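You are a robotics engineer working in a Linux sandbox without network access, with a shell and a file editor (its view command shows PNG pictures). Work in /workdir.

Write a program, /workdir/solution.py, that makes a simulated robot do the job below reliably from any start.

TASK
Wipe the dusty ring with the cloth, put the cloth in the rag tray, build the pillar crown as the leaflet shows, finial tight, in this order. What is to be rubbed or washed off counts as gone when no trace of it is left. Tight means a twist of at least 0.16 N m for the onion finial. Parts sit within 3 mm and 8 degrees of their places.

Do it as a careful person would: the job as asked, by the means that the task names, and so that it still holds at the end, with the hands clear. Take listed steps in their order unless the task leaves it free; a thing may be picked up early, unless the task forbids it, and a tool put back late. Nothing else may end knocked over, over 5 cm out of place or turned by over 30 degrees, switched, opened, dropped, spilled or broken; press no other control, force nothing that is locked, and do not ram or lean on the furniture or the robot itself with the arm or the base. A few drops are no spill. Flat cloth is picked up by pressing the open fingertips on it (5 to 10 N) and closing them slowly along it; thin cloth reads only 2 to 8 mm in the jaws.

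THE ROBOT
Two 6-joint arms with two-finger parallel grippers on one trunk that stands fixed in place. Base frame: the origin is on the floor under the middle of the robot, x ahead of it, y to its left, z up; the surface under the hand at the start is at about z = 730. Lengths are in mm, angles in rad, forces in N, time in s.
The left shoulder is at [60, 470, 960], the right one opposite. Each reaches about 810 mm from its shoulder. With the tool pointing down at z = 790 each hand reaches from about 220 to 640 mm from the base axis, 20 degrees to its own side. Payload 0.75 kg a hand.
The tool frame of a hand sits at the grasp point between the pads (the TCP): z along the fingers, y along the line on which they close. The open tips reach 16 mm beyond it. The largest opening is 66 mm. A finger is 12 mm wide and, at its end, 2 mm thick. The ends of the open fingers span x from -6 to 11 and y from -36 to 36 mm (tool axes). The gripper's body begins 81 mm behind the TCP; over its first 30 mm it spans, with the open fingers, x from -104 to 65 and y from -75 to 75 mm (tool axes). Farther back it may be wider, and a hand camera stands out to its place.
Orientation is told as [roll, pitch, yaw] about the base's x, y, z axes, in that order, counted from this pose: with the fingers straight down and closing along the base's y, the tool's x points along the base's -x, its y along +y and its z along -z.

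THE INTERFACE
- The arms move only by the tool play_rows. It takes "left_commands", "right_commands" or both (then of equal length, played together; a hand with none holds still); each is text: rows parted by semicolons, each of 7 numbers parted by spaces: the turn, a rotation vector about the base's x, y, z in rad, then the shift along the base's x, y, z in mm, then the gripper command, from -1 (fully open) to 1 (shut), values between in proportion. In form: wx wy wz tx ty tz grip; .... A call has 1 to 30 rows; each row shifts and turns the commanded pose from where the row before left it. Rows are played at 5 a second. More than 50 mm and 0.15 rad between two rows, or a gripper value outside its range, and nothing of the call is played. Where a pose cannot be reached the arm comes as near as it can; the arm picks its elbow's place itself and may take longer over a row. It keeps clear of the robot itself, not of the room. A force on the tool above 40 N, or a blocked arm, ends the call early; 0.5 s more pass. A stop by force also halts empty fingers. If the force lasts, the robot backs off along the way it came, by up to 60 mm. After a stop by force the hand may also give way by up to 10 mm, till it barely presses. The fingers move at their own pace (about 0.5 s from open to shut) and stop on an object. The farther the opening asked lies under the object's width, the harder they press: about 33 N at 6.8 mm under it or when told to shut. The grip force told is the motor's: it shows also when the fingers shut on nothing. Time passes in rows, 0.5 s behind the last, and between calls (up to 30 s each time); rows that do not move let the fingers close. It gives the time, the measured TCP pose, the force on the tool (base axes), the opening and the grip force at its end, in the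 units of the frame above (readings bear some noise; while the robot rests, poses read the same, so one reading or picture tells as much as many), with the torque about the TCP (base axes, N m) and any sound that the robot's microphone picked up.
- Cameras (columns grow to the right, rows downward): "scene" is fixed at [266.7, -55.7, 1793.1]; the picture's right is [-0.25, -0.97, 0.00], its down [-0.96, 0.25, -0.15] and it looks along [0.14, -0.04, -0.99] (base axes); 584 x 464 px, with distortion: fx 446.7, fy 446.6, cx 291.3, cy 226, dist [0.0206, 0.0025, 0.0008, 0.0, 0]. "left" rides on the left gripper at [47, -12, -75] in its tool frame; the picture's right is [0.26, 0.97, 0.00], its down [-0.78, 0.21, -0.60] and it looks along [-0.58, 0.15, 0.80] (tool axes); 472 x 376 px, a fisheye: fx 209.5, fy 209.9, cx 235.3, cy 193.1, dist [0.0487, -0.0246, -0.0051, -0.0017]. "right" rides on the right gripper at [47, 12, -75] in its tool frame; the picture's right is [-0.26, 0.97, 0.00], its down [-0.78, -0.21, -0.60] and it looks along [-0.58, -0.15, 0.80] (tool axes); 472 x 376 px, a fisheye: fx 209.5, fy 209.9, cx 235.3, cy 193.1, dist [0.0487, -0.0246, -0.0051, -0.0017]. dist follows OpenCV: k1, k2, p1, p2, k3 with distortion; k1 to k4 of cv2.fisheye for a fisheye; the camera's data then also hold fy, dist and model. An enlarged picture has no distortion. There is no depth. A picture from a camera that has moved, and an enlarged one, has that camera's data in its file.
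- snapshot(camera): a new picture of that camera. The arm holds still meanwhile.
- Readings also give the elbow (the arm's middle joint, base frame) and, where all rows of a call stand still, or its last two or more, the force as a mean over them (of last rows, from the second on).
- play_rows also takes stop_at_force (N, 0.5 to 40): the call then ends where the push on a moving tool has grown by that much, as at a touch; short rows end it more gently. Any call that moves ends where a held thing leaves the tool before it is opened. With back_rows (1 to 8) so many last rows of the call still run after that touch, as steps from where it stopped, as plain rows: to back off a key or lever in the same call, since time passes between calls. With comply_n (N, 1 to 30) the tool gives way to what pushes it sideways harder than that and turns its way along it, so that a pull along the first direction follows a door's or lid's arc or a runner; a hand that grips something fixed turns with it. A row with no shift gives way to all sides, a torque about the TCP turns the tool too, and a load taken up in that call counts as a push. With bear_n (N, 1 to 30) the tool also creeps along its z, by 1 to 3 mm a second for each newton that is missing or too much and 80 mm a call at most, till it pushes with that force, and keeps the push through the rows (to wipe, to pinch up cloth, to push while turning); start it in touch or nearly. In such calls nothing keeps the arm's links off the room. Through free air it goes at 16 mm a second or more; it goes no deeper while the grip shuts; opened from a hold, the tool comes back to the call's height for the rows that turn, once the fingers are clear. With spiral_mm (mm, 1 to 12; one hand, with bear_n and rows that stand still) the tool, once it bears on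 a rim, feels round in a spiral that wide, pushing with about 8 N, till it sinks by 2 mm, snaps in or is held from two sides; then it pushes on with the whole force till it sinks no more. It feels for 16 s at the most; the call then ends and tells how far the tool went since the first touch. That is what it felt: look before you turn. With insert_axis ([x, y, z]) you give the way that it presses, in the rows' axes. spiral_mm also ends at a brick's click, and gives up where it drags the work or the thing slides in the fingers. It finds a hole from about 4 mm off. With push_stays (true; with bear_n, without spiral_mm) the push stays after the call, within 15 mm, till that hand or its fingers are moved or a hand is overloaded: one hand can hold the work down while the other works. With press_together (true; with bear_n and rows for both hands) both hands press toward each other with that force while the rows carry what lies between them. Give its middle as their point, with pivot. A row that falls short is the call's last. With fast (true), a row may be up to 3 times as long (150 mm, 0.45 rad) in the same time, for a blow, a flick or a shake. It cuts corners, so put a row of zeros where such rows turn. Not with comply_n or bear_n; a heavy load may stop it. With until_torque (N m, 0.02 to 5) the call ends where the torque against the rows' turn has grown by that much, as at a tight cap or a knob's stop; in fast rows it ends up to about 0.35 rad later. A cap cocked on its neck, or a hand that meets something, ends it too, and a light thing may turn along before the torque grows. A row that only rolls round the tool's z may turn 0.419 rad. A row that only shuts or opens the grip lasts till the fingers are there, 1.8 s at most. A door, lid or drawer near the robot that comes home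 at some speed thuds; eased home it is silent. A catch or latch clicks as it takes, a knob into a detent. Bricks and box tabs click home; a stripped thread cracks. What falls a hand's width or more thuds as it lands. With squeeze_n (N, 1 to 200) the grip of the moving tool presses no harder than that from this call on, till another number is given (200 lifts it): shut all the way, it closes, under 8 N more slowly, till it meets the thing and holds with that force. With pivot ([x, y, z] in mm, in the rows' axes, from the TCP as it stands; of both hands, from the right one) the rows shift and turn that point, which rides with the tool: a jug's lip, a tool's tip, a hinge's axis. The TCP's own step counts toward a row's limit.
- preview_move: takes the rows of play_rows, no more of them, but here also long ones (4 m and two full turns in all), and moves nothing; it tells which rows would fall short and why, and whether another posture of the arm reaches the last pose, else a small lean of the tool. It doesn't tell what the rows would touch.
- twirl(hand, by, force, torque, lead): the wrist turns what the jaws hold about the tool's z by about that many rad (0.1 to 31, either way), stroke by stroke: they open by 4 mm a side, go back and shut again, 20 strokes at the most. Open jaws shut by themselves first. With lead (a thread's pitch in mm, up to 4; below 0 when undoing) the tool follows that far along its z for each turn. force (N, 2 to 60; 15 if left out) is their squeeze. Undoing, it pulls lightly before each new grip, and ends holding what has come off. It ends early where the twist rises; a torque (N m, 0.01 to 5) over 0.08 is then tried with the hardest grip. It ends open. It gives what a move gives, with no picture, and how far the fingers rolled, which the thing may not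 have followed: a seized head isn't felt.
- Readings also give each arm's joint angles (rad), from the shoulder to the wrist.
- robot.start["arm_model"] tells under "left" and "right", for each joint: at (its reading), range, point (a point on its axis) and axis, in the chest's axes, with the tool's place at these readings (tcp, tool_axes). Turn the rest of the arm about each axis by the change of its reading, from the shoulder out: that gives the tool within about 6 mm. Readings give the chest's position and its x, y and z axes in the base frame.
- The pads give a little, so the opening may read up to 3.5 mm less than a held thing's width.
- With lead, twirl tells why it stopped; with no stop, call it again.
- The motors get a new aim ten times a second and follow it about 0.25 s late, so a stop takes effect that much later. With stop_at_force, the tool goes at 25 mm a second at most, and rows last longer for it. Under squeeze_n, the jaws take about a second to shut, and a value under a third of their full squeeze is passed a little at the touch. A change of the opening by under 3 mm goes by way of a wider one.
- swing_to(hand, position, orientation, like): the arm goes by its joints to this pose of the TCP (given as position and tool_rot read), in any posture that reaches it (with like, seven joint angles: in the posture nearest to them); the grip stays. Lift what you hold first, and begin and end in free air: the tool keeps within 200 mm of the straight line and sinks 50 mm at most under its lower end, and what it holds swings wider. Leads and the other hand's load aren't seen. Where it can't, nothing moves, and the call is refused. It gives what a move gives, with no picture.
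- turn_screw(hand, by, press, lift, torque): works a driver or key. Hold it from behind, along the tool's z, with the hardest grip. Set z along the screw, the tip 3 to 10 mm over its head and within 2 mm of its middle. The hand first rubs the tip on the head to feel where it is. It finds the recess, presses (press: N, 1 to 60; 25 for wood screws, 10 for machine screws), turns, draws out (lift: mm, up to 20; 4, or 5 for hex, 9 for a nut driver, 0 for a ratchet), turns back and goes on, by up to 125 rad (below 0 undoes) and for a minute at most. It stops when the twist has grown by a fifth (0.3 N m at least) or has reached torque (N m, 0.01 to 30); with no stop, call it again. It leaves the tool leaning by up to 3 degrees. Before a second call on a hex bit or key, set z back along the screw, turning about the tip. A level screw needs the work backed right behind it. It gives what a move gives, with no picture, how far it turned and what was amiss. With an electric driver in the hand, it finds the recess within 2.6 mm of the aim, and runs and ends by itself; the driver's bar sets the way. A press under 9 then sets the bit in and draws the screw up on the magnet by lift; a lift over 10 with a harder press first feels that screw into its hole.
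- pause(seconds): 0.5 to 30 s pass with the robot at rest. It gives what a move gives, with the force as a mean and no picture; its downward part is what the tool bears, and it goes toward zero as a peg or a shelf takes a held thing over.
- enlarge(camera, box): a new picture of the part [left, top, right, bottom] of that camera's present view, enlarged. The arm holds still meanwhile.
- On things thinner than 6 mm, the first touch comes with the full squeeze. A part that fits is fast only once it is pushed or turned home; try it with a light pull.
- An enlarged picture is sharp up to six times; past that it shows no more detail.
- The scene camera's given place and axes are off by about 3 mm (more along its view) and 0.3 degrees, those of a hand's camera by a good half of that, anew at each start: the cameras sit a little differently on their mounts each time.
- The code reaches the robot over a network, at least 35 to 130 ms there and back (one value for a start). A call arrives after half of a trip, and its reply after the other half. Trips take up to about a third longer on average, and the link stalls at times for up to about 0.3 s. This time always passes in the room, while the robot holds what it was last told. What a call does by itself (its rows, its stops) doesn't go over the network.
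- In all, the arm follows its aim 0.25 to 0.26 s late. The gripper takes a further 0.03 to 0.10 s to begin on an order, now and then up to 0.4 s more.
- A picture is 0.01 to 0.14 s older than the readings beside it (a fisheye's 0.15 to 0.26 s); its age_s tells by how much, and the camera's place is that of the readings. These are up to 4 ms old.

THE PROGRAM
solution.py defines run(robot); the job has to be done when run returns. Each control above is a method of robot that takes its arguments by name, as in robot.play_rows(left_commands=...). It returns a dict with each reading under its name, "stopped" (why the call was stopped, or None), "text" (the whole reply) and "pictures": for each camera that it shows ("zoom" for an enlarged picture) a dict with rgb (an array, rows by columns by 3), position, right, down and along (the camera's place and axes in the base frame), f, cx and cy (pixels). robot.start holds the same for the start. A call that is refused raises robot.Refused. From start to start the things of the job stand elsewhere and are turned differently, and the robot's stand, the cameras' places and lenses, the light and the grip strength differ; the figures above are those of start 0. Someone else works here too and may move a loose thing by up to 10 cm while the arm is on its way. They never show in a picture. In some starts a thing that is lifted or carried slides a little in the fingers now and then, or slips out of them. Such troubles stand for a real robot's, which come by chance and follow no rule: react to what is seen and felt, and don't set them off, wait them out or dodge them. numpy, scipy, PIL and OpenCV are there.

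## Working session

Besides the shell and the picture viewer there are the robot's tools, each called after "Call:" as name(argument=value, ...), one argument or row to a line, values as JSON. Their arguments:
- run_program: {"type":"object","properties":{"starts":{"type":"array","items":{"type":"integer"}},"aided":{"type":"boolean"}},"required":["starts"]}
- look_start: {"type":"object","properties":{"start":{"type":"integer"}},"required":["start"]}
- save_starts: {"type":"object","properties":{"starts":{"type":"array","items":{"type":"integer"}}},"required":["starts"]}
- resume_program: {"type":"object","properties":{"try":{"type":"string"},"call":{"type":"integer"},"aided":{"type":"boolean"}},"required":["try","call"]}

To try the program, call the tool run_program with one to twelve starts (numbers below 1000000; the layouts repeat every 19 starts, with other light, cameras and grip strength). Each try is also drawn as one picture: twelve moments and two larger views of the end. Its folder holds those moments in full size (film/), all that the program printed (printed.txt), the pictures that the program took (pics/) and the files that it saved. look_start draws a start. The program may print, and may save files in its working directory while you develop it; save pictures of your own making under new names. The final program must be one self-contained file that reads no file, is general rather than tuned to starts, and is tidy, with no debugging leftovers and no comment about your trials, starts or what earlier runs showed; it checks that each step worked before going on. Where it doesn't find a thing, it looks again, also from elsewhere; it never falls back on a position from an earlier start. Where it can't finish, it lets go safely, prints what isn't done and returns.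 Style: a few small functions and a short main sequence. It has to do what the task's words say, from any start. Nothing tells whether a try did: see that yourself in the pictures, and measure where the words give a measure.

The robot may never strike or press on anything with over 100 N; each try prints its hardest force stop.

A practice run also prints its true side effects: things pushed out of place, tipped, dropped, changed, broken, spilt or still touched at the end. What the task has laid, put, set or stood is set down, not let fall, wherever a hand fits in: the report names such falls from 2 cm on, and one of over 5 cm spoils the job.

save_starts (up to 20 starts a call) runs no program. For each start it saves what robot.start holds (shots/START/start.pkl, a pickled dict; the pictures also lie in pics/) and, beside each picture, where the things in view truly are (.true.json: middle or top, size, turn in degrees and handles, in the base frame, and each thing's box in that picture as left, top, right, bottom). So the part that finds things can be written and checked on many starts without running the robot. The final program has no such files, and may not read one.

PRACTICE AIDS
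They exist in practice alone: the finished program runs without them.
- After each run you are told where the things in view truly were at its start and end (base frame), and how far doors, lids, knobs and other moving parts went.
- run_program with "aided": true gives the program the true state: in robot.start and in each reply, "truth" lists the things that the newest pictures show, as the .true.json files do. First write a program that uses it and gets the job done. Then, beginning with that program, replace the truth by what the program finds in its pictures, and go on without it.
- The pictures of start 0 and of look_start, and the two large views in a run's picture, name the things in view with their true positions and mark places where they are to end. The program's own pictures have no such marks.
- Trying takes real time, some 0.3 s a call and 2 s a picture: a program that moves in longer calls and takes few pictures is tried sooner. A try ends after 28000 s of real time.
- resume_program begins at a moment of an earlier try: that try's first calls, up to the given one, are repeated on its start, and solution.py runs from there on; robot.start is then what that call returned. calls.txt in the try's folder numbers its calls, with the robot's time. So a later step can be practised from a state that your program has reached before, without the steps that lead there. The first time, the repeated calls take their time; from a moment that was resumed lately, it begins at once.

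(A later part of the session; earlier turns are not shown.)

Call:
run_program(
  starts=[472,473,474,475,476,477,478,479,480,482,484,485],
)

```text
start 472: the program ran to its end; ended at 997 s after 463 calls; force stops 0; side effects: none; picture: runs/053_start472/film.png
truly, at the start (base frame, mm): cloth middle [552.0, -411.0, 741.0]; dusty ring middle [318.0, 177.0, 754.0], turned 170.0 degrees; rag tray top [383.0, -180.0, 746.0], turned -90.0 degrees; pillar plate middle [553.0, -20.0, 816.0], turned -90.0 degrees; brass band middle [524.0, 147.0, 750.0], turned -19.0 degrees; ribbed globe middle [526.0, 220.0, 764.0], turned 87.0 degrees; brass band middle [399.0, 170.0, 750.0], turned -153.0 degrees; bright ring middle [436.0, -33.0, 754.0], turned 77.0 degrees; onion finial middle [542.0, -133.0, 775.0], turned -77.0 degrees; rag tray middle [383.0, -180.0, 754.0], turned -90.0 degrees; green job board middle [463.0, 10.0, 736.0], turned -90.0 degrees
truly, at the end (base frame, mm): cloth middle [392.0, -181.0, 762.0]; dusty ring middle [389.0, 89.0, 766.0], turned -175.0 degrees; rag tray top [383.0, -180.0, 746.0], turned -90.0 degrees; pillar plate middle [389.0, 89.0, 816.0], turned -108.0 degrees; ribbed globe middle [389.0, 89.0, 816.0], turned 56.0 degrees; brass band middle [389.0, 88.0, 846.0], turned -159.0 degrees; bright ring middle [389.0, 88.0, 866.0], turned -94.0 degrees; onion finial middle [389.0, 89.0, 912.0], turned -145.0 degrees

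start 473: the program ran to its end; ended at 915 s after 408 calls; force stops 0; side effects: none; picture: runs/053_start473/film.png
truly, at the start (base frame, mm): cloth middle [552.0, -361.0, 741.0]; dusty ring middle [367.0, 278.0, 754.0], turned 90.0 degrees; rag tray top [384.0, -90.0, 746.0], turned -96.0 degrees; pillar plate middle [599.0, 107.0, 816.0], turned -93.0 degrees; brass band middle [474.0, 328.0, 750.0], turned -28.0 degrees; ribbed globe middle [602.0, 273.0, 764.0], turned 138.0 degrees; brass band middle [418.0, 86.0, 750.0], turned -20.0 degrees; bright ring middle [335.0, 39.0, 754.0], turned -171.0 degrees; onion finial middle [606.0, -120.0, 775.0], turned -173.0 degrees; rag tray middle [384.0, -90.0, 754.0], turned -96.0 degrees; green job board middle [463.0, 60.0, 736.0], turned -90.0 degrees
truly, at the end (base frame, mm): cloth middle [386.0, -86.0, 764.0]; dusty ring middle [471.0, 167.0, 766.0], turned -17.0 degrees; rag tray top [385.0, -91.0, 746.0], turned -96.0 degrees; pillar plate middle [471.0, 168.0, 816.0], turned -111.0 degrees; brass band middle [470.0, 168.0, 846.0], turned 35.0 degrees; ribbed globe middle [470.0, 167.0, 816.0], turned 21.0 degrees; brass band middle [471.0, 167.0, 786.0], turned 24.0 degrees; bright ring middle [470.0, 168.0, 866.0], turned 123.0 degrees; onion finial middle [471.0, 168.0, 912.0], turned -179.0 degrees

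start 474: the program ran to its end; ended at 903 s after 403 calls; force stops 0; side effects: none; picture: runs/053_start474/film.png
truly, at the start (base frame, mm): cloth middle [552.0, -311.0, 741.0]; dusty ring middle [369.0, 313.0, 754.0], turned 153.0 degrees; rag tray top [383.0, -80.0, 746.0], turned -90.0 degrees; pillar plate middle [569.0, 166.0, 816.0], turned -73.0 degrees; brass band middle [450.0, 39.0, 750.0], turned -1.0 degrees; ribbed globe middle [607.0, 302.0, 764.0], turned -179.0 degrees; brass band middle [447.0, 331.0, 750.0], turned 31.0 degrees; bright ring middle [551.0, 37.0, 754.0], turned 67.0 degrees; onion finial middle [555.0, -69.0, 775.0], turned 83.0 degrees; green job board middle [463.0, 110.0, 736.0], turned -90.0 degrees
truly, at the end (base frame, mm): cloth middle [391.0, -82.0, 763.0]; dusty ring middle [493.0, 206.0, 766.0], turned 62.0 degrees; rag tray top [383.0, -80.0, 746.0], turned -90.0 degrees; pillar plate middle [493.0, 207.0, 816.0], turned -92.0 degrees; brass band middle [493.0, 207.0, 846.0], turned 122.0 degrees; ribbed globe middle [493.0, 207.0, 816.0], turned 155.0 degrees; brass band middle [493.0, 206.0, 786.0], turned 172.0 degrees; bright ring middle [494.0, 206.0, 866.0], turned -26.0 degrees; onion finial middle [493.0, 207.0, 912.0], turned 104.0 degrees

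start 475: the program ran to its end; ended at 1387 s after 674 calls; force stops 0; side effects: none; picture: runs/053_start475/film.png
truly, at the start (base frame, mm): cloth middle [552.0, -411.0, 741.0]; dusty ring middle [403.0, 56.0, 754.0], turned -9.0 degrees; rag tray top [383.0, -180.0, 746.0], turned -90.0 degrees; pillar plate middle [568.0, 40.0, 816.0], turned -23.0 degrees; brass band middle [362.0, -63.0, 750.0], turned -113.0 degrees; ribbed globe middle [467.0, 287.0, 764.0], turned -10.0 degrees; brass band middle [330.0, 9.0, 750.0], turned 115.0 degrees; bright ring middle [565.0, 178.0, 754.0], turned 52.0 degrees; onion finial middle [582.0, -251.0, 775.0], turned 90.0 degrees; rag tray middle [383.0, -180.0, 754.0], turned -90.0 degrees; green job board middle [463.0, 10.0, 736.0], turned -90.0 degrees
truly, at the end (base frame, mm): cloth middle [382.0, -177.0, 762.0]; dusty ring middle [431.0, 135.0, 766.0], turned 59.0 degrees; pillar plate middle [431.0, 135.0, 816.0], turned -50.0 degrees; ribbed globe middle [432.0, 136.0, 816.0], turned -22.0 degrees; bright ring middle [431.0, 135.0, 866.0], turned -8.0 degrees; onion finial middle [431.0, 135.0, 912.0], turned 104.0 degrees

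start 476: the program ran to its end; ended at 908 s after 395 calls; force stops 0; side effects: none; picture: runs/053_start476/film.png
truly, at the start (base frame, mm): cloth middle [552.0, -311.0, 741.0]; dusty ring middle [464.0, 176.0, 754.0], turned 95.0 degrees; rag tray top [378.0, 15.0, 746.0], turned -4.0 degrees; pillar plate middle [551.0, 28.0, 816.0], turned 97.0 degrees; brass band middle [560.0, 327.0, 750.0], turned 74.0 degrees; ribbed globe middle [500.0, 256.0, 764.0], turned -20.0 degrees; brass band middle [632.0, 139.0, 750.0], turned -1.0 degrees; bright ring middle [477.0, 368.0, 754.0], turned 162.0 degrees; onion finial middle [590.0, -121.0, 775.0], turned 128.0 degrees; rag tray middle [378.0, 15.0, 754.0], turned -4.0 degrees; green job board middle [463.0, 109.0, 736.0], turned -90.0 degrees
truly, at the end (base frame, mm): cloth middle [398.0, -15.0, 764.0]; dusty ring middle [509.0, 218.0, 766.0], turned 22.0 degrees; rag tray top [378.0, 15.0, 746.0], turned -4.0 degrees; pillar plate middle [509.0, 218.0, 816.0], turned 90.0 degrees; brass band middle [508.0, 219.0, 846.0], turned -37.0 degrees; ribbed globe middle [509.0, 219.0, 816.0], turned -147.0 degrees; brass band middle [509.0, 218.0, 786.0], turned -18.0 degrees; bright ring middle [508.0, 219.0, 866.0], turned 169.0 degrees; onion finial middle [509.0, 218.0, 912.0], turned 103.0 degrees

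start 477: the program ran to its end; ended at 892 s after 385 calls; force stops 0; side effects: none; picture: runs/053_start477/film.png
truly, at the start (base frame, mm): cloth middle [502.0, -261.0, 741.0]; dusty ring middle [395.0, 283.0, 754.0], turned 12.0 degrees; rag tray top [333.0, -30.0, 746.0], turned -90.0 degrees; pillar plate middle [525.0, 112.0, 816.0], turned 100.0 degrees; brass band middle [383.0, 99.0, 750.0], turned 84.0 degrees; ribbed globe middle [345.0, 380.0, 764.0], turned 91.0 degrees; brass band middle [484.0, 214.0, 750.0], turned -87.0 degrees; bright ring middle [448.0, 449.0, 751.0], turned 141.0 degrees; onion finial middle [481.0, -30.0, 775.0], turned 111.0 degrees; rag tray middle [333.0, -30.0, 754.0], turned -90.0 degrees; green job board middle [413.0, 160.0, 736.0], turned -90.0 degrees
truly, at the end (base frame, mm): cloth middle [344.0, -42.0, 763.0]; dusty ring middle [456.0, 166.0, 766.0], turned -85.0 degrees; rag tray top [333.0, -30.0, 746.0], turned -90.0 degrees; pillar plate middle [456.0, 166.0, 816.0], turned 63.0 degrees; brass band middle [455.0, 167.0, 846.0], turned 165.0 degrees; ribbed globe middle [455.0, 167.0, 816.0], turned -49.0 degrees; brass band middle [456.0, 166.0, 786.0], turned 5.0 degrees; bright ring middle [456.0, 166.0, 866.0], turned 92.0 degrees; onion finial middle [456.0, 166.0, 912.0], turned 125.0 degrees

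start 478: the program ran to its end; ended at 1033 s after 482 calls; force stops 0; side effects: none; picture: runs/053_start478/film.png
truly, at the start (base frame, mm): cloth middle [552.0, -411.0, 741.0]; dusty ring middle [417.0, -51.0, 754.0], turned -76.0 degrees; rag tray top [383.0, -180.0, 746.0], turned -90.0 degrees; pillar plate middle [598.0, -131.0, 816.0], turned 94.0 degrees; brass band middle [313.0, 121.0, 750.0], turned 9.0 degrees; ribbed globe middle [578.0, 172.0, 764.0], turned -170.0 degrees; brass band middle [446.0, 130.0, 750.0], turned 90.0 degrees; bright ring middle [625.0, 90.0, 754.0], turned 78.0 degrees; onion finial middle [532.0, -245.0, 775.0], turned -16.0 degrees; rag tray middle [383.0, -180.0, 754.0], turned -90.0 degrees; green job board middle [463.0, 10.0, 736.0], turned -90.0 degrees
truly, at the end (base frame, mm): cloth middle [381.0, -170.0, 763.0]; dusty ring middle [384.0, 87.0, 766.0], turned -111.0 degrees; rag tray top [383.0, -180.0, 746.0], turned -90.0 degrees; pillar plate middle [384.0, 87.0, 816.0], turned 72.0 degrees; brass band middle [383.0, 88.0, 846.0], turned 140.0 degrees; ribbed globe middle [383.0, 88.0, 816.0], turned 149.0 degrees; brass band middle [384.0, 87.0, 786.0], turned 161.0 degrees; bright ring middle [384.0, 88.0, 866.0], turned -163.0 degrees; onion finial middle [384.0, 87.0, 912.0], turned 43.0 degrees

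start 479: the program ran to its end; ended at 902 s after 401 calls; force stops 0; side effects: none; picture: runs/053_start479/film.png
truly, at the start (base frame, mm): cloth middle [502.0, -311.0, 741.0]; dusty ring middle [431.0, 264.0, 754.0], turned -17.0 degrees; rag tray top [333.0, -80.0, 746.0], turned -90.0 degrees; pillar plate middle [503.0, 80.0, 816.0], turned -90.0 degrees; brass band middle [400.0, 136.0, 750.0], turned 57.0 degrees; ribbed globe middle [327.0, 145.0, 764.0], turned -154.0 degrees; brass band middle [561.0, 302.0, 750.0], turned 165.0 degrees; bright ring middle [347.0, 318.0, 754.0], turned -165.0 degrees; onion finial middle [563.0, -113.0, 775.0], turned -12.0 degrees; rag tray middle [333.0, -80.0, 754.0], turned -90.0 degrees; green job board middle [413.0, 110.0, 736.0], turned -90.0 degrees; leaflet middle [766.0, 132.0, 863.0], turned -92.0 degrees
truly, at the end (base frame, mm): cloth middle [346.0, -82.0, 762.0]; dusty ring middle [416.0, 113.0, 766.0], turned 86.0 degrees; rag tray top [333.0, -80.0, 746.0], turned -90.0 degrees; pillar plate middle [416.0, 114.0, 816.0], turned -126.0 degrees; brass band middle [416.0, 114.0, 846.0], turned -16.0 degrees; ribbed globe middle [416.0, 114.0, 816.0], turned -9.0 degrees; brass band middle [416.0, 113.0, 786.0], turned 79.0 degrees; bright ring middle [416.0, 114.0, 866.0], turned 30.0 degrees; onion finial middle [416.0, 114.0, 912.0], turned -86.0 degrees

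start 480: the program ran to its end; ended at 1016 s after 461 calls; force stops 0; side effects: none; picture: runs/053_start480/film.png
truly, at the start (base frame, mm): cloth middle [552.0, -311.0, 741.0]; dusty ring middle [558.0, 65.0, 754.0], turned -15.0 degrees; rag tray top [451.0, -90.0, 746.0], turned -81.0 degrees; pillar plate middle [574.0, 216.0, 816.0], turned -95.0 degrees; brass band middle [303.0, 80.0, 750.0], turned -56.0 degrees; ribbed globe middle [404.0, 175.0, 764.0], turned -178.0 degrees; brass band middle [545.0, 338.0, 750.0], turned 72.0 degrees; bright ring middle [332.0, 272.0, 754.0], turned 61.0 degrees; onion finial middle [608.0, -55.0, 775.0], turned -97.0 degrees; rag tray middle [451.0, -90.0, 754.0], turned -81.0 degrees; green job board middle [457.0, 84.0, 736.0], turned -90.0 degrees
truly, at the end (base frame, mm): cloth middle [449.0, -84.0, 762.0]; dusty ring middle [488.0, 226.0, 766.0], turned -4.0 degrees; rag tray top [451.0, -90.0, 746.0], turned -81.0 degrees; pillar plate middle [487.0, 226.0, 816.0], turned -121.0 degrees; brass band middle [487.0, 226.0, 786.0], turned 108.0 degrees; ribbed globe middle [487.0, 226.0, 816.0], turned 152.0 degrees; brass band middle [487.0, 226.0, 846.0], turned 160.0 degrees; bright ring middle [487.0, 226.0, 866.0], turned 169.0 degrees; onion finial middle [487.0, 226.0, 912.0], turned -67.0 degrees

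start 482: the program ran to its end; ended at 948 s after 422 calls; force stops 0; side effects: none; picture: runs/053_start482/film.png
truly, at the start (base frame, mm): cloth middle [552.0, -411.0, 741.0]; dusty ring middle [436.0, 12.0, 754.0], turned 29.0 degrees; rag tray top [383.0, -180.0, 746.0], turned -90.0 degrees; pillar plate middle [554.0, -110.0, 816.0], turned -98.0 degrees; brass band middle [348.0, 161.0, 750.0], turned 152.0 degrees; ribbed globe middle [611.0, 95.0, 764.0], turned -55.0 degrees; brass band middle [457.0, 119.0, 750.0], turned 143.0 degrees; bright ring middle [546.0, 224.0, 754.0], turned -122.0 degrees; onion finial middle [349.0, -46.0, 775.0], turned 5.0 degrees; green job board middle [463.0, 10.0, 736.0], turned -90.0 degrees; rag tray middle [383.0, -180.0, 754.0], turned -90.0 degrees
truly, at the end (base frame, mm): cloth middle [377.0, -176.0, 762.0]; dusty ring middle [397.0, 85.0, 766.0], turned 71.0 degrees; rag tray top [383.0, -180.0, 746.0], turned -90.0 degrees; pillar plate middle [397.0, 85.0, 816.0], turned -118.0 degrees; ribbed globe middle [396.0, 86.0, 816.0], turned -107.0 degrees; brass band middle [397.0, 85.0, 846.0], turned 65.0 degrees; bright ring middle [396.0, 85.0, 866.0], turned 62.0 degrees; onion finial middle [397.0, 85.0, 912.0], turned 6.0 degrees

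start 484: the program ran to its end; ended at 1010 s after 434 calls; force stops 0; side effects: none; picture: runs/053_start484/film.png
truly, at the start (base frame, mm): cloth middle [552.0, -411.0, 741.0]; dusty ring middle [363.0, 237.0, 754.0], turned 70.0 degrees; rag tray top [366.0, -118.0, 746.0], turned -180.0 degrees; pillar plate middle [569.0, -79.0, 816.0], turned -114.0 degrees; brass band middle [642.0, 217.0, 750.0], turned -159.0 degrees; ribbed globe middle [488.0, 274.0, 764.0], turned -179.0 degrees; brass band middle [532.0, 65.0, 750.0], turned 177.0 degrees; bright ring middle [378.0, 107.0, 754.0], turned -24.0 degrees; onion finial middle [520.0, -221.0, 775.0], turned 159.0 degrees; green job board middle [457.0, 16.0, 736.0], turned -91.0 degrees; rag tray middle [366.0, -118.0, 754.0], turned -180.0 degrees
truly, at the end (base frame, mm): cloth middle [368.0, -124.0, 761.0]; dusty ring middle [464.0, 151.0, 766.0], turned -80.0 degrees; rag tray top [366.0, -118.0, 746.0], turned -180.0 degrees; pillar plate middle [463.0, 151.0, 816.0], turned -124.0 degrees; brass band middle [464.0, 151.0, 786.0], turned 172.0 degrees; ribbed globe middle [463.0, 152.0, 816.0], turned 90.0 degrees; brass band middle [464.0, 151.0, 846.0], turned -115.0 degrees; bright ring middle [464.0, 151.0, 866.0], turned 76.0 degrees; onion finial middle [463.0, 151.0, 912.0], turned 160.0 degrees

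start 485: the program ran to its end; ended at 951 s after 400 calls; force stops 0; side effects: none; picture: runs/053_start485/film.png
truly, at the start (base frame, mm): cloth middle [502.0, -411.0, 741.0]; dusty ring middle [285.0, 28.0, 754.0], turned -132.0 degrees; rag tray top [333.0, -180.0, 746.0], turned -90.0 degrees; pillar plate middle [546.0, -89.0, 816.0], turned 102.0 degrees; brass band middle [571.0, 100.0, 750.0], turned 55.0 degrees; ribbed globe middle [381.0, -12.0, 764.0], turned -132.0 degrees; brass band middle [430.0, 282.0, 750.0], turned 115.0 degrees; bright ring middle [384.0, 177.0, 754.0], turned -91.0 degrees; onion finial middle [539.0, -227.0, 775.0], turned -54.0 degrees; rag tray middle [333.0, -180.0, 754.0], turned -90.0 degrees; green job board middle [413.0, 10.0, 736.0], turned -90.0 degrees
truly, at the end (base frame, mm): cloth middle [326.0, -177.0, 764.0]; dusty ring middle [407.0, 85.0, 766.0], turned -110.0 degrees; rag tray top [333.0, -180.0, 746.0], turned -90.0 degrees; pillar plate middle [407.0, 86.0, 816.0], turned 80.0 degrees; brass band middle [406.0, 86.0, 846.0], turned 67.0 degrees; ribbed globe middle [406.0, 86.0, 816.0], turned 179.0 degrees; brass band middle [406.0, 85.0, 786.0], turned 154.0 degrees; bright ring middle [406.0, 85.0, 866.0], turned -25.0 degrees; onion finial middle [407.0, 86.0, 912.0], turned -22.0 degrees
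```

```bash
cd /workdir; cmp solution.py versions/final_v2.py && echo same; ls -d runs/053*; for d in runs/053*/; do echo "== $d"; wc -c $d/printed.txt; cat $d/printed.txt; wc -l $d/calls.txt; done; ls runs/053* | head -30
```

```text
same
runs/053_start472
runs/053_start473
runs/053_start474
runs/053_start475
runs/053_start476
runs/053_start477
runs/053_start478
runs/053_start479
runs/053_start480
runs/053_start482
runs/053_start484
runs/053_start485
== runs/053_start472/
0 runs/053_start472//printed.txt
463 runs/053_start472//calls.txt
== runs/053_start473/
0 runs/053_start473//printed.txt
408 runs/053_start473//calls.txt
== runs/053_start474/
0 runs/053_start474//printed.txt
403 runs/053_start474//calls.txt
== runs/053_start475/
0 runs/053_start475//printed.txt
674 runs/053_start475//calls.txt
== runs/053_start476/
0 runs/053_start476//printed.txt
395 runs/053_start476//calls.txt
== runs/053_start477/
0 runs/053_start477//printed.txt
385 runs/053_start477//calls.txt
== runs/053_start478/
0 runs/053_start478//printed.txt
482 runs/053_start478//calls.txt
== runs/053_start479/
0 runs/053_start479//printed.txt
401 runs/053_start479//calls.txt
== runs/053_start480/
0 runs/053_start480//printed.txt
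461 runs/053_start480//calls.txt
== runs/053_start482/
0 runs/053_start482//printed.txt
422 runs/053_start482//calls.txt
== runs/053_start484/
0 runs/053_start484//printed.txt
434 runs/053_start484//calls.txt
== runs/053_start485/
0 runs/053_start485//printed.txt
400 runs/053_start485//calls.txt
runs/053_start472:
calls.txt
film
film.png
pics
printed.txt
solution.py

runs/053_start473:
calls.txt
film
film.png
pics
printed.txt
solution.py

runs/053_start474:
calls.txt
film
film.png
pics
printed.txt
solution.py

runs/053_start475:
calls.txt
film
film.png
pics
printed.txt
```

```bash
cd /workdir; wc solution.py
```

```text
 1764 10169 78856 solution.py
```

```bash
cd /workdir; head -5 runs/053_start475/calls.txt | cut -c1-250; for d in runs/053*/; do echo "== $d"; grep -iE "left the|slip|stop|thud|crack|refus" $d/calls.txt | grep -v "stop_at_force" | cut -c1-200 | head -8; done
```

```text
1 4.8 s play_rows
2 9.8 s play_rows
3 9.9 s snapshot
4 11.4 s play_rows
5 11.5 s snapshot
== runs/053_start472/
== runs/053_start473/
== runs/053_start474/
== runs/053_start475/
== runs/053_start476/
== runs/053_start477/
== runs/053_start478/
== runs/053_start479/
== runs/053_start480/
== runs/053_start482/
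== runs/053_start484/
== runs/053_start485/
```

View /workdir/runs/053_start475/film.png

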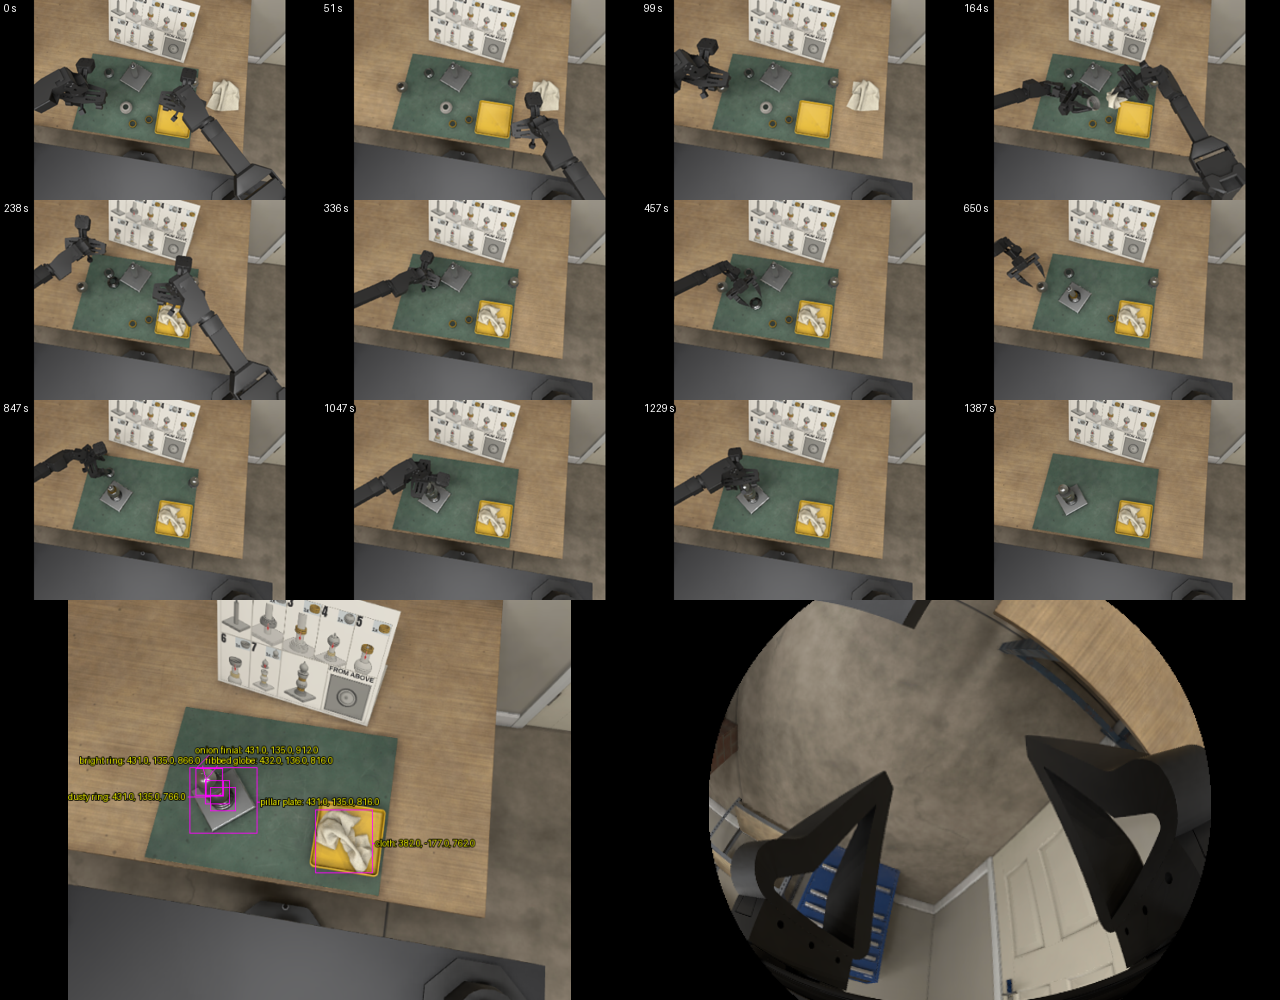

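```bash
cd /workdir; ls runs/053_start475/pics | grep -v json | wc -l; ls runs/053_start475/pics | grep -v json | tr '\n' ' '; echo; grep -v play_rows runs/053_start475/calls.txt | tr '\n' ';'; cat dev/sheet.py
```

```text
241
000_left.png 000_right.png 000_scene.png 004_left.png 006_left.png 009_left.png 011_left.png 014_left.png 016_left.png 019_left.png 023_right.png 025_right.png 028_right.png 030_right.png 033_right.png 035_right.png 038_right.png 043_left.png 044_right.png 045_zoom.png 047_zoom.png 048_zoom.png 049_zoom.png 050_zoom.png 051_zoom.png 052_zoom.png 054_zoom.png 055_zoom.png 056_zoom.png 061_left.png 063_left.png 064_zoom.png 069_left.png 070_zoom.png 077_right.png 080_right.png 084_right.png 090_left.png 091_zoom.png 092_zoom.png 099_left.png 100_zoom.png 101_zoom.png 107_left.png 108_zoom.png 109_zoom.png 115_left.png 116_zoom.png 118_zoom.png 126_right.png 140_left.png 141_right.png 142_zoom.png 143_zoom.png 144_zoom.png 145_zoom.png 146_zoom.png 148_zoom.png 149_zoom.png 150_zoom.png 151_zoom.png 152_zoom.png 156_left.png 158_left.png 160_left.png 161_zoom.png 177_left.png 178_right.png 179_zoom.png 180_zoom.png 181_zoom.png 182_zoom.png 183_zoom.png 184_zoom.png 185_zoom.png 186_zoom.png 187_zoom.png 189_zoom.png 192_left.png 195_left.png 197_left.png 198_zoom.png 202_left.png 203_zoom.png 205_left.png 206_zoom.png 213_left.png 215_left.png 216_zoom.png 220_left.png 221_zoom.png 224_left.png 225_zoom.png 226_zoom.png 237_left.png 238_zoom.png 252_left.png 253_right.png 254_zoom.png 257_scene.png 258_zoom.png 259_zoom.png 260_zoom.png 261_zoom.png 262_zoom.png 263_zoom.png 266_left.png 267_zoom.png 274_left.png 276_left.png 277_zoom.png 281_left.png 282_zoom.png 284_left.png 285_zoom.png 286_zoom.png 302_left.png 309_left.png 311_left.png 313_left.png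 314_zoom.png 318_left.png 319_zoom.png 331_left.png 332_right.png 333_zoom.png 334_zoom.png 335_zoom.png 336_zoom.png 337_zoom.png 338_zoom.png 339_zoom.png 340_zoom.png 341_zoom.png 345_right.png 349_left.png 351_left.png 352_zoom.png 357_left.png 358_zoom.png 360_left.png 361_zoom.png 362_zoom.png 375_left.png 377_left.png 378_zoom.png 392_left.png 393_right.png 394_zoom.png 395_zoom.png 396_zoom.png 397_zoom.png 398_zoom.png 400_zoom.png 401_zoom.png 402_zoom.png 405_left.png 407_left.png 409_left.png 410_zoom.png 414_left.png 415_zoom.png 417_left.png 418_zoom.png 420_zoom.png 438_left.png 441_left.png 442_zoom.png 446_left.png 447_zoom.png 449_left.png 450_zoom.png 451_zoom.png 465_left.png 467_left.png 468_zoom.png 482_left.png 483_right.png 484_zoom.png 485_zoom.png 486_zoom.png 487_zoom.png 488_zoom.png 489_zoom.png 493_left.png 495_left.png 497_left.png 498_zoom.png 502_left.png 503_zoom.png 508_right.png 513_right.png 514_zoom.png 518_right.png 519_zoom.png 528_left.png 530_left.png 531_zoom.png 535_left.png 536_zoom.png 539_left.png 540_zoom.png 541_zoom.png 552_left.png 559_left.png 562_right.png 564_right.png 565_zoom.png 570_right.png 571_zoom.png 573_right.png 574_zoom.png 581_left.png 583_left.png 584_zoom.png 588_left.png 589_zoom.png 591_left.png 592_zoom.png 593_zoom.png 611_left.png 612_right.png 613_zoom.png 616_left.png 617_zoom.png 623_left.png 625_left.png 626_zoom.png 631_left.png 632_zoom.png 634_left.png 635_zoom.png 636_zoom.png 648_left.png 658_left.png 667_left.png 677_left.png 686_left.png 696_left.png 705_left.png 713_left.png 
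3 9.9 s snapshot;5 11.5 s snapshot;7 16.8 s snapshot;9 19.9 s snapshot;11 25.6 s snapshot;13 28.9 s snapshot;15 35.2 s snapshot;18 44.3 s snapshot;20 45.9 s snapshot;22 51.2 s snapshot;24 54.3 s snapshot;26 60.0 s snapshot;28 63.3 s snapshot;30 69.6 s snapshot;34 83.0 s snapshot;35 83.2 s snapshot;36 83.8 s enlarge;37 84.5 s enlarge;38 85.4 s enlarge;39 87.0 s enlarge;40 87.8 s enlarge;41 88.7 s enlarge;42 89.7 s enlarge;43 90.5 s enlarge;44 92.1 s enlarge;45 93.0 s enlarge;48 104.7 s snapshot;50 106.6 s snapshot;51 106.9 s enlarge;55 112.3 s snapshot;56 112.7 s enlarge;61 128.6 s snapshot;64 134.8 s snapshot;67 139.4 s snapshot;72 151.6 s snapshot;73 152.0 s enlarge;74 152.6 s enlarge;79 164.7 s snapshot;80 165.1 s enlarge;81 165.8 s enlarge;86 177.7 s snapshot;87 181.0 s enlarge;88 182.2 s enlarge;93 194.2 s snapshot;94 197.3 s enlarge;95 198.4 s enlarge;102 217.1 s snapshot;114 244.8 s snapshot;115 244.9 s snapshot;116 245.7 s enlarge;117 246.5 s enlarge;118 247.8 s enlarge;119 249.9 s enlarge;120 251.0 s enlarge;121 252.2 s enlarge;122 253.3 s enlarge;123 254.6 s enlarge;124 256.5 s enlarge;125 257.8 s enlarge;128 268.0 s snapshot;130 277.6 s snapshot;132 279.9 s snapshot;133 280.2 s enlarge;147 305.3 s snapshot;148 305.4 s snapshot;149 306.1 s enlarge;150 306.9 s enlarge;151 308.1 s enlarge;152 310.2 s enlarge;153 311.4 s enlarge;154 312.6 s enlarge;155 313.9 s enlarge;156 315.1 s enlarge;157 317.1 s enlarge;158 318.4 s enlarge;161 327.6 s snapshot;163 335.8 s snapshot;165 338.0 s snapshot;166 338.3 s enlarge;170 344.2 s snapshot;171 344.6 s enlarge;173 348.8 s snapshot;174 349.2 s enlarge;180 362.0 s snapshot;182 363.9 s snapshot;183 364.2 s enlarge;187 369.6 s snapshot;188 370.0 s enlarge;190 374.9 s snapshot;191 375.3 s enlarge;192 376.1 s enlarge;202 395.6 s snapshot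;203 396.0 s enlarge;216 420.9 s snapshot;217 421.3 s snapshot;218 422.0 s enlarge;221 431.9 s snapshot;222 432.1 s enlarge;223 433.0 s enlarge;224 433.8 s enlarge;225 435.2 s enlarge;226 436.1 s enlarge;227 436.9 s enlarge;230 448.0 s snapshot;231 448.4 s enlarge;237 458.2 s snapshot;239 460.4 s snapshot;240 460.7 s enlarge;244 466.1 s snapshot;245 466.4 s enlarge;247 472.0 s snapshot;248 472.5 s enlarge;249 473.3 s enlarge;263 527.9 s snapshot;270 543.0 s snapshot;272 548.1 s snapshot;274 550.1 s snapshot;275 550.3 s enlarge;279 555.5 s snapshot;280 555.8 s enlarge;291 576.8 s snapshot;292 577.0 s snapshot;293 577.7 s enlarge;294 578.6 s enlarge;295 579.5 s enlarge;296 580.8 s enlarge;297 581.6 s enlarge;298 582.4 s enlarge;299 583.1 s enlarge;300 584.4 s enlarge;301 585.1 s enlarge;304 593.9 s snapshot;308 610.0 s snapshot;310 612.0 s snapshot;311 612.2 s enlarge;315 617.3 s snapshot;316 617.5 s enlarge;318 621.5 s snapshot;319 621.8 s enlarge;320 622.6 s enlarge;332 650.2 s snapshot;334 652.6 s snapshot;335 652.9 s enlarge;349 680.9 s snapshot;350 681.0 s snapshot;351 681.7 s enlarge;352 682.6 s enlarge;353 683.3 s enlarge;354 684.3 s enlarge;355 685.0 s enlarge;356 685.5 s enlarge;357 686.5 s enlarge;358 687.1 s enlarge;361 696.0 s snapshot;363 706.7 s snapshot;365 708.9 s snapshot;366 709.1 s enlarge;370 715.1 s snapshot;371 715.5 s enlarge;373 719.4 s snapshot;374 722.2 s enlarge;375 723.7 s enlarge;393 759.2 s snapshot;395 761.1 s snapshot;396 761.4 s enlarge;400 766.9 s snapshot;401 767.2 s enlarge;403 771.5 s snapshot;404 771.8 s enlarge;405 772.8 s enlarge;418 803.5 s snapshot;420 805.6 s snapshot;421 805.9 s enlarge;435 833.3 s snapshot;436 833.4 s snapshot;437 834.1 s enlarge;438 835.0 s enlarge;439 835.6 s enlarge;440 836.2 s enlarge;441 837.0 s enlarge;442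 837.6 s enlarge;445 847.0 s snapshot;447 852.1 s snapshot;449 854.2 s snapshot;450 854.5 s enlarge;454 860.4 s snapshot;455 860.8 s enlarge;460 877.6 s snapshot;465 886.7 s snapshot;466 887.0 s enlarge;469 898.2 s snapshot;470 898.6 s enlarge;479 923.4 s snapshot;481 925.5 s snapshot;482 925.8 s enlarge;486 931.2 s snapshot;487 931.6 s enlarge;490 941.2 s snapshot;491 941.5 s enlarge;492 942.8 s enlarge;502 960.6 s snapshot;509 973.1 s snapshot;512 987.1 s snapshot;514 989.0 s snapshot;515 989.1 s enlarge;519 995.9 s snapshot;520 996.1 s enlarge;522 1001.0 s snapshot;523 1001.2 s enlarge;530 1023.6 s snapshot;532 1025.5 s snapshot;533 1025.6 s enlarge;537 1032.7 s snapshot;538 1032.9 s enlarge;540 1036.6 s snapshot;541 1036.8 s enlarge;542 1037.7 s enlarge;559 1075.1 s snapshot;560 1075.2 s snapshot;561 1076.0 s enlarge;564 1085.7 s snapshot;565 1086.0 s enlarge;571 1096.6 s snapshot;573 1098.5 s snapshot;574 1098.7 s enlarge;578 1105.7 s snapshot;579 1106.0 s enlarge;581 1109.5 s snapshot;582 1109.7 s enlarge;583 1110.5 s enlarge;595 1142.2 s snapshot;604 1169.9 s snapshot;613 1203.0 s snapshot;622 1233.0 s snapshot;631 1264.7 s snapshot;640 1295.3 s snapshot;649 1328.0 s snapshot;657 1346.4 s snapshot;import sys, cv2, numpy as np
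# usage: sheet.py out cols scale files...
out,cols,sc=sys.argv[1],int(sys.argv[2]),float(sys.argv[3])
ims=[]
for f in sys.argv[4:]:
    im=cv2.imread(f)
    im=cv2.resize(im,None,fx=sc,fy=sc,interpolation=cv2.INTER_AREA if sc<1 else cv2.INTER_CUBIC)
    cv2.putText(im,f.split('/')[-1][:-4],(3,14),0,0.5,(0,255,255),1)
    ims.append(im)
H=max(i.shape[0] for i in ims);W=max(i.shape[1] for i in ims)
rows=(len(ims)+cols-1)//cols
S=np.zeros((rows*H,cols*W,3),np.uint8)
for k,i in enumerate(ims): S[k//cols*H:k//cols*H+i.shape[0],k%cols*W:k%cols*W+i.shape[1]]=i
cv2.imwrite(out,S)
```

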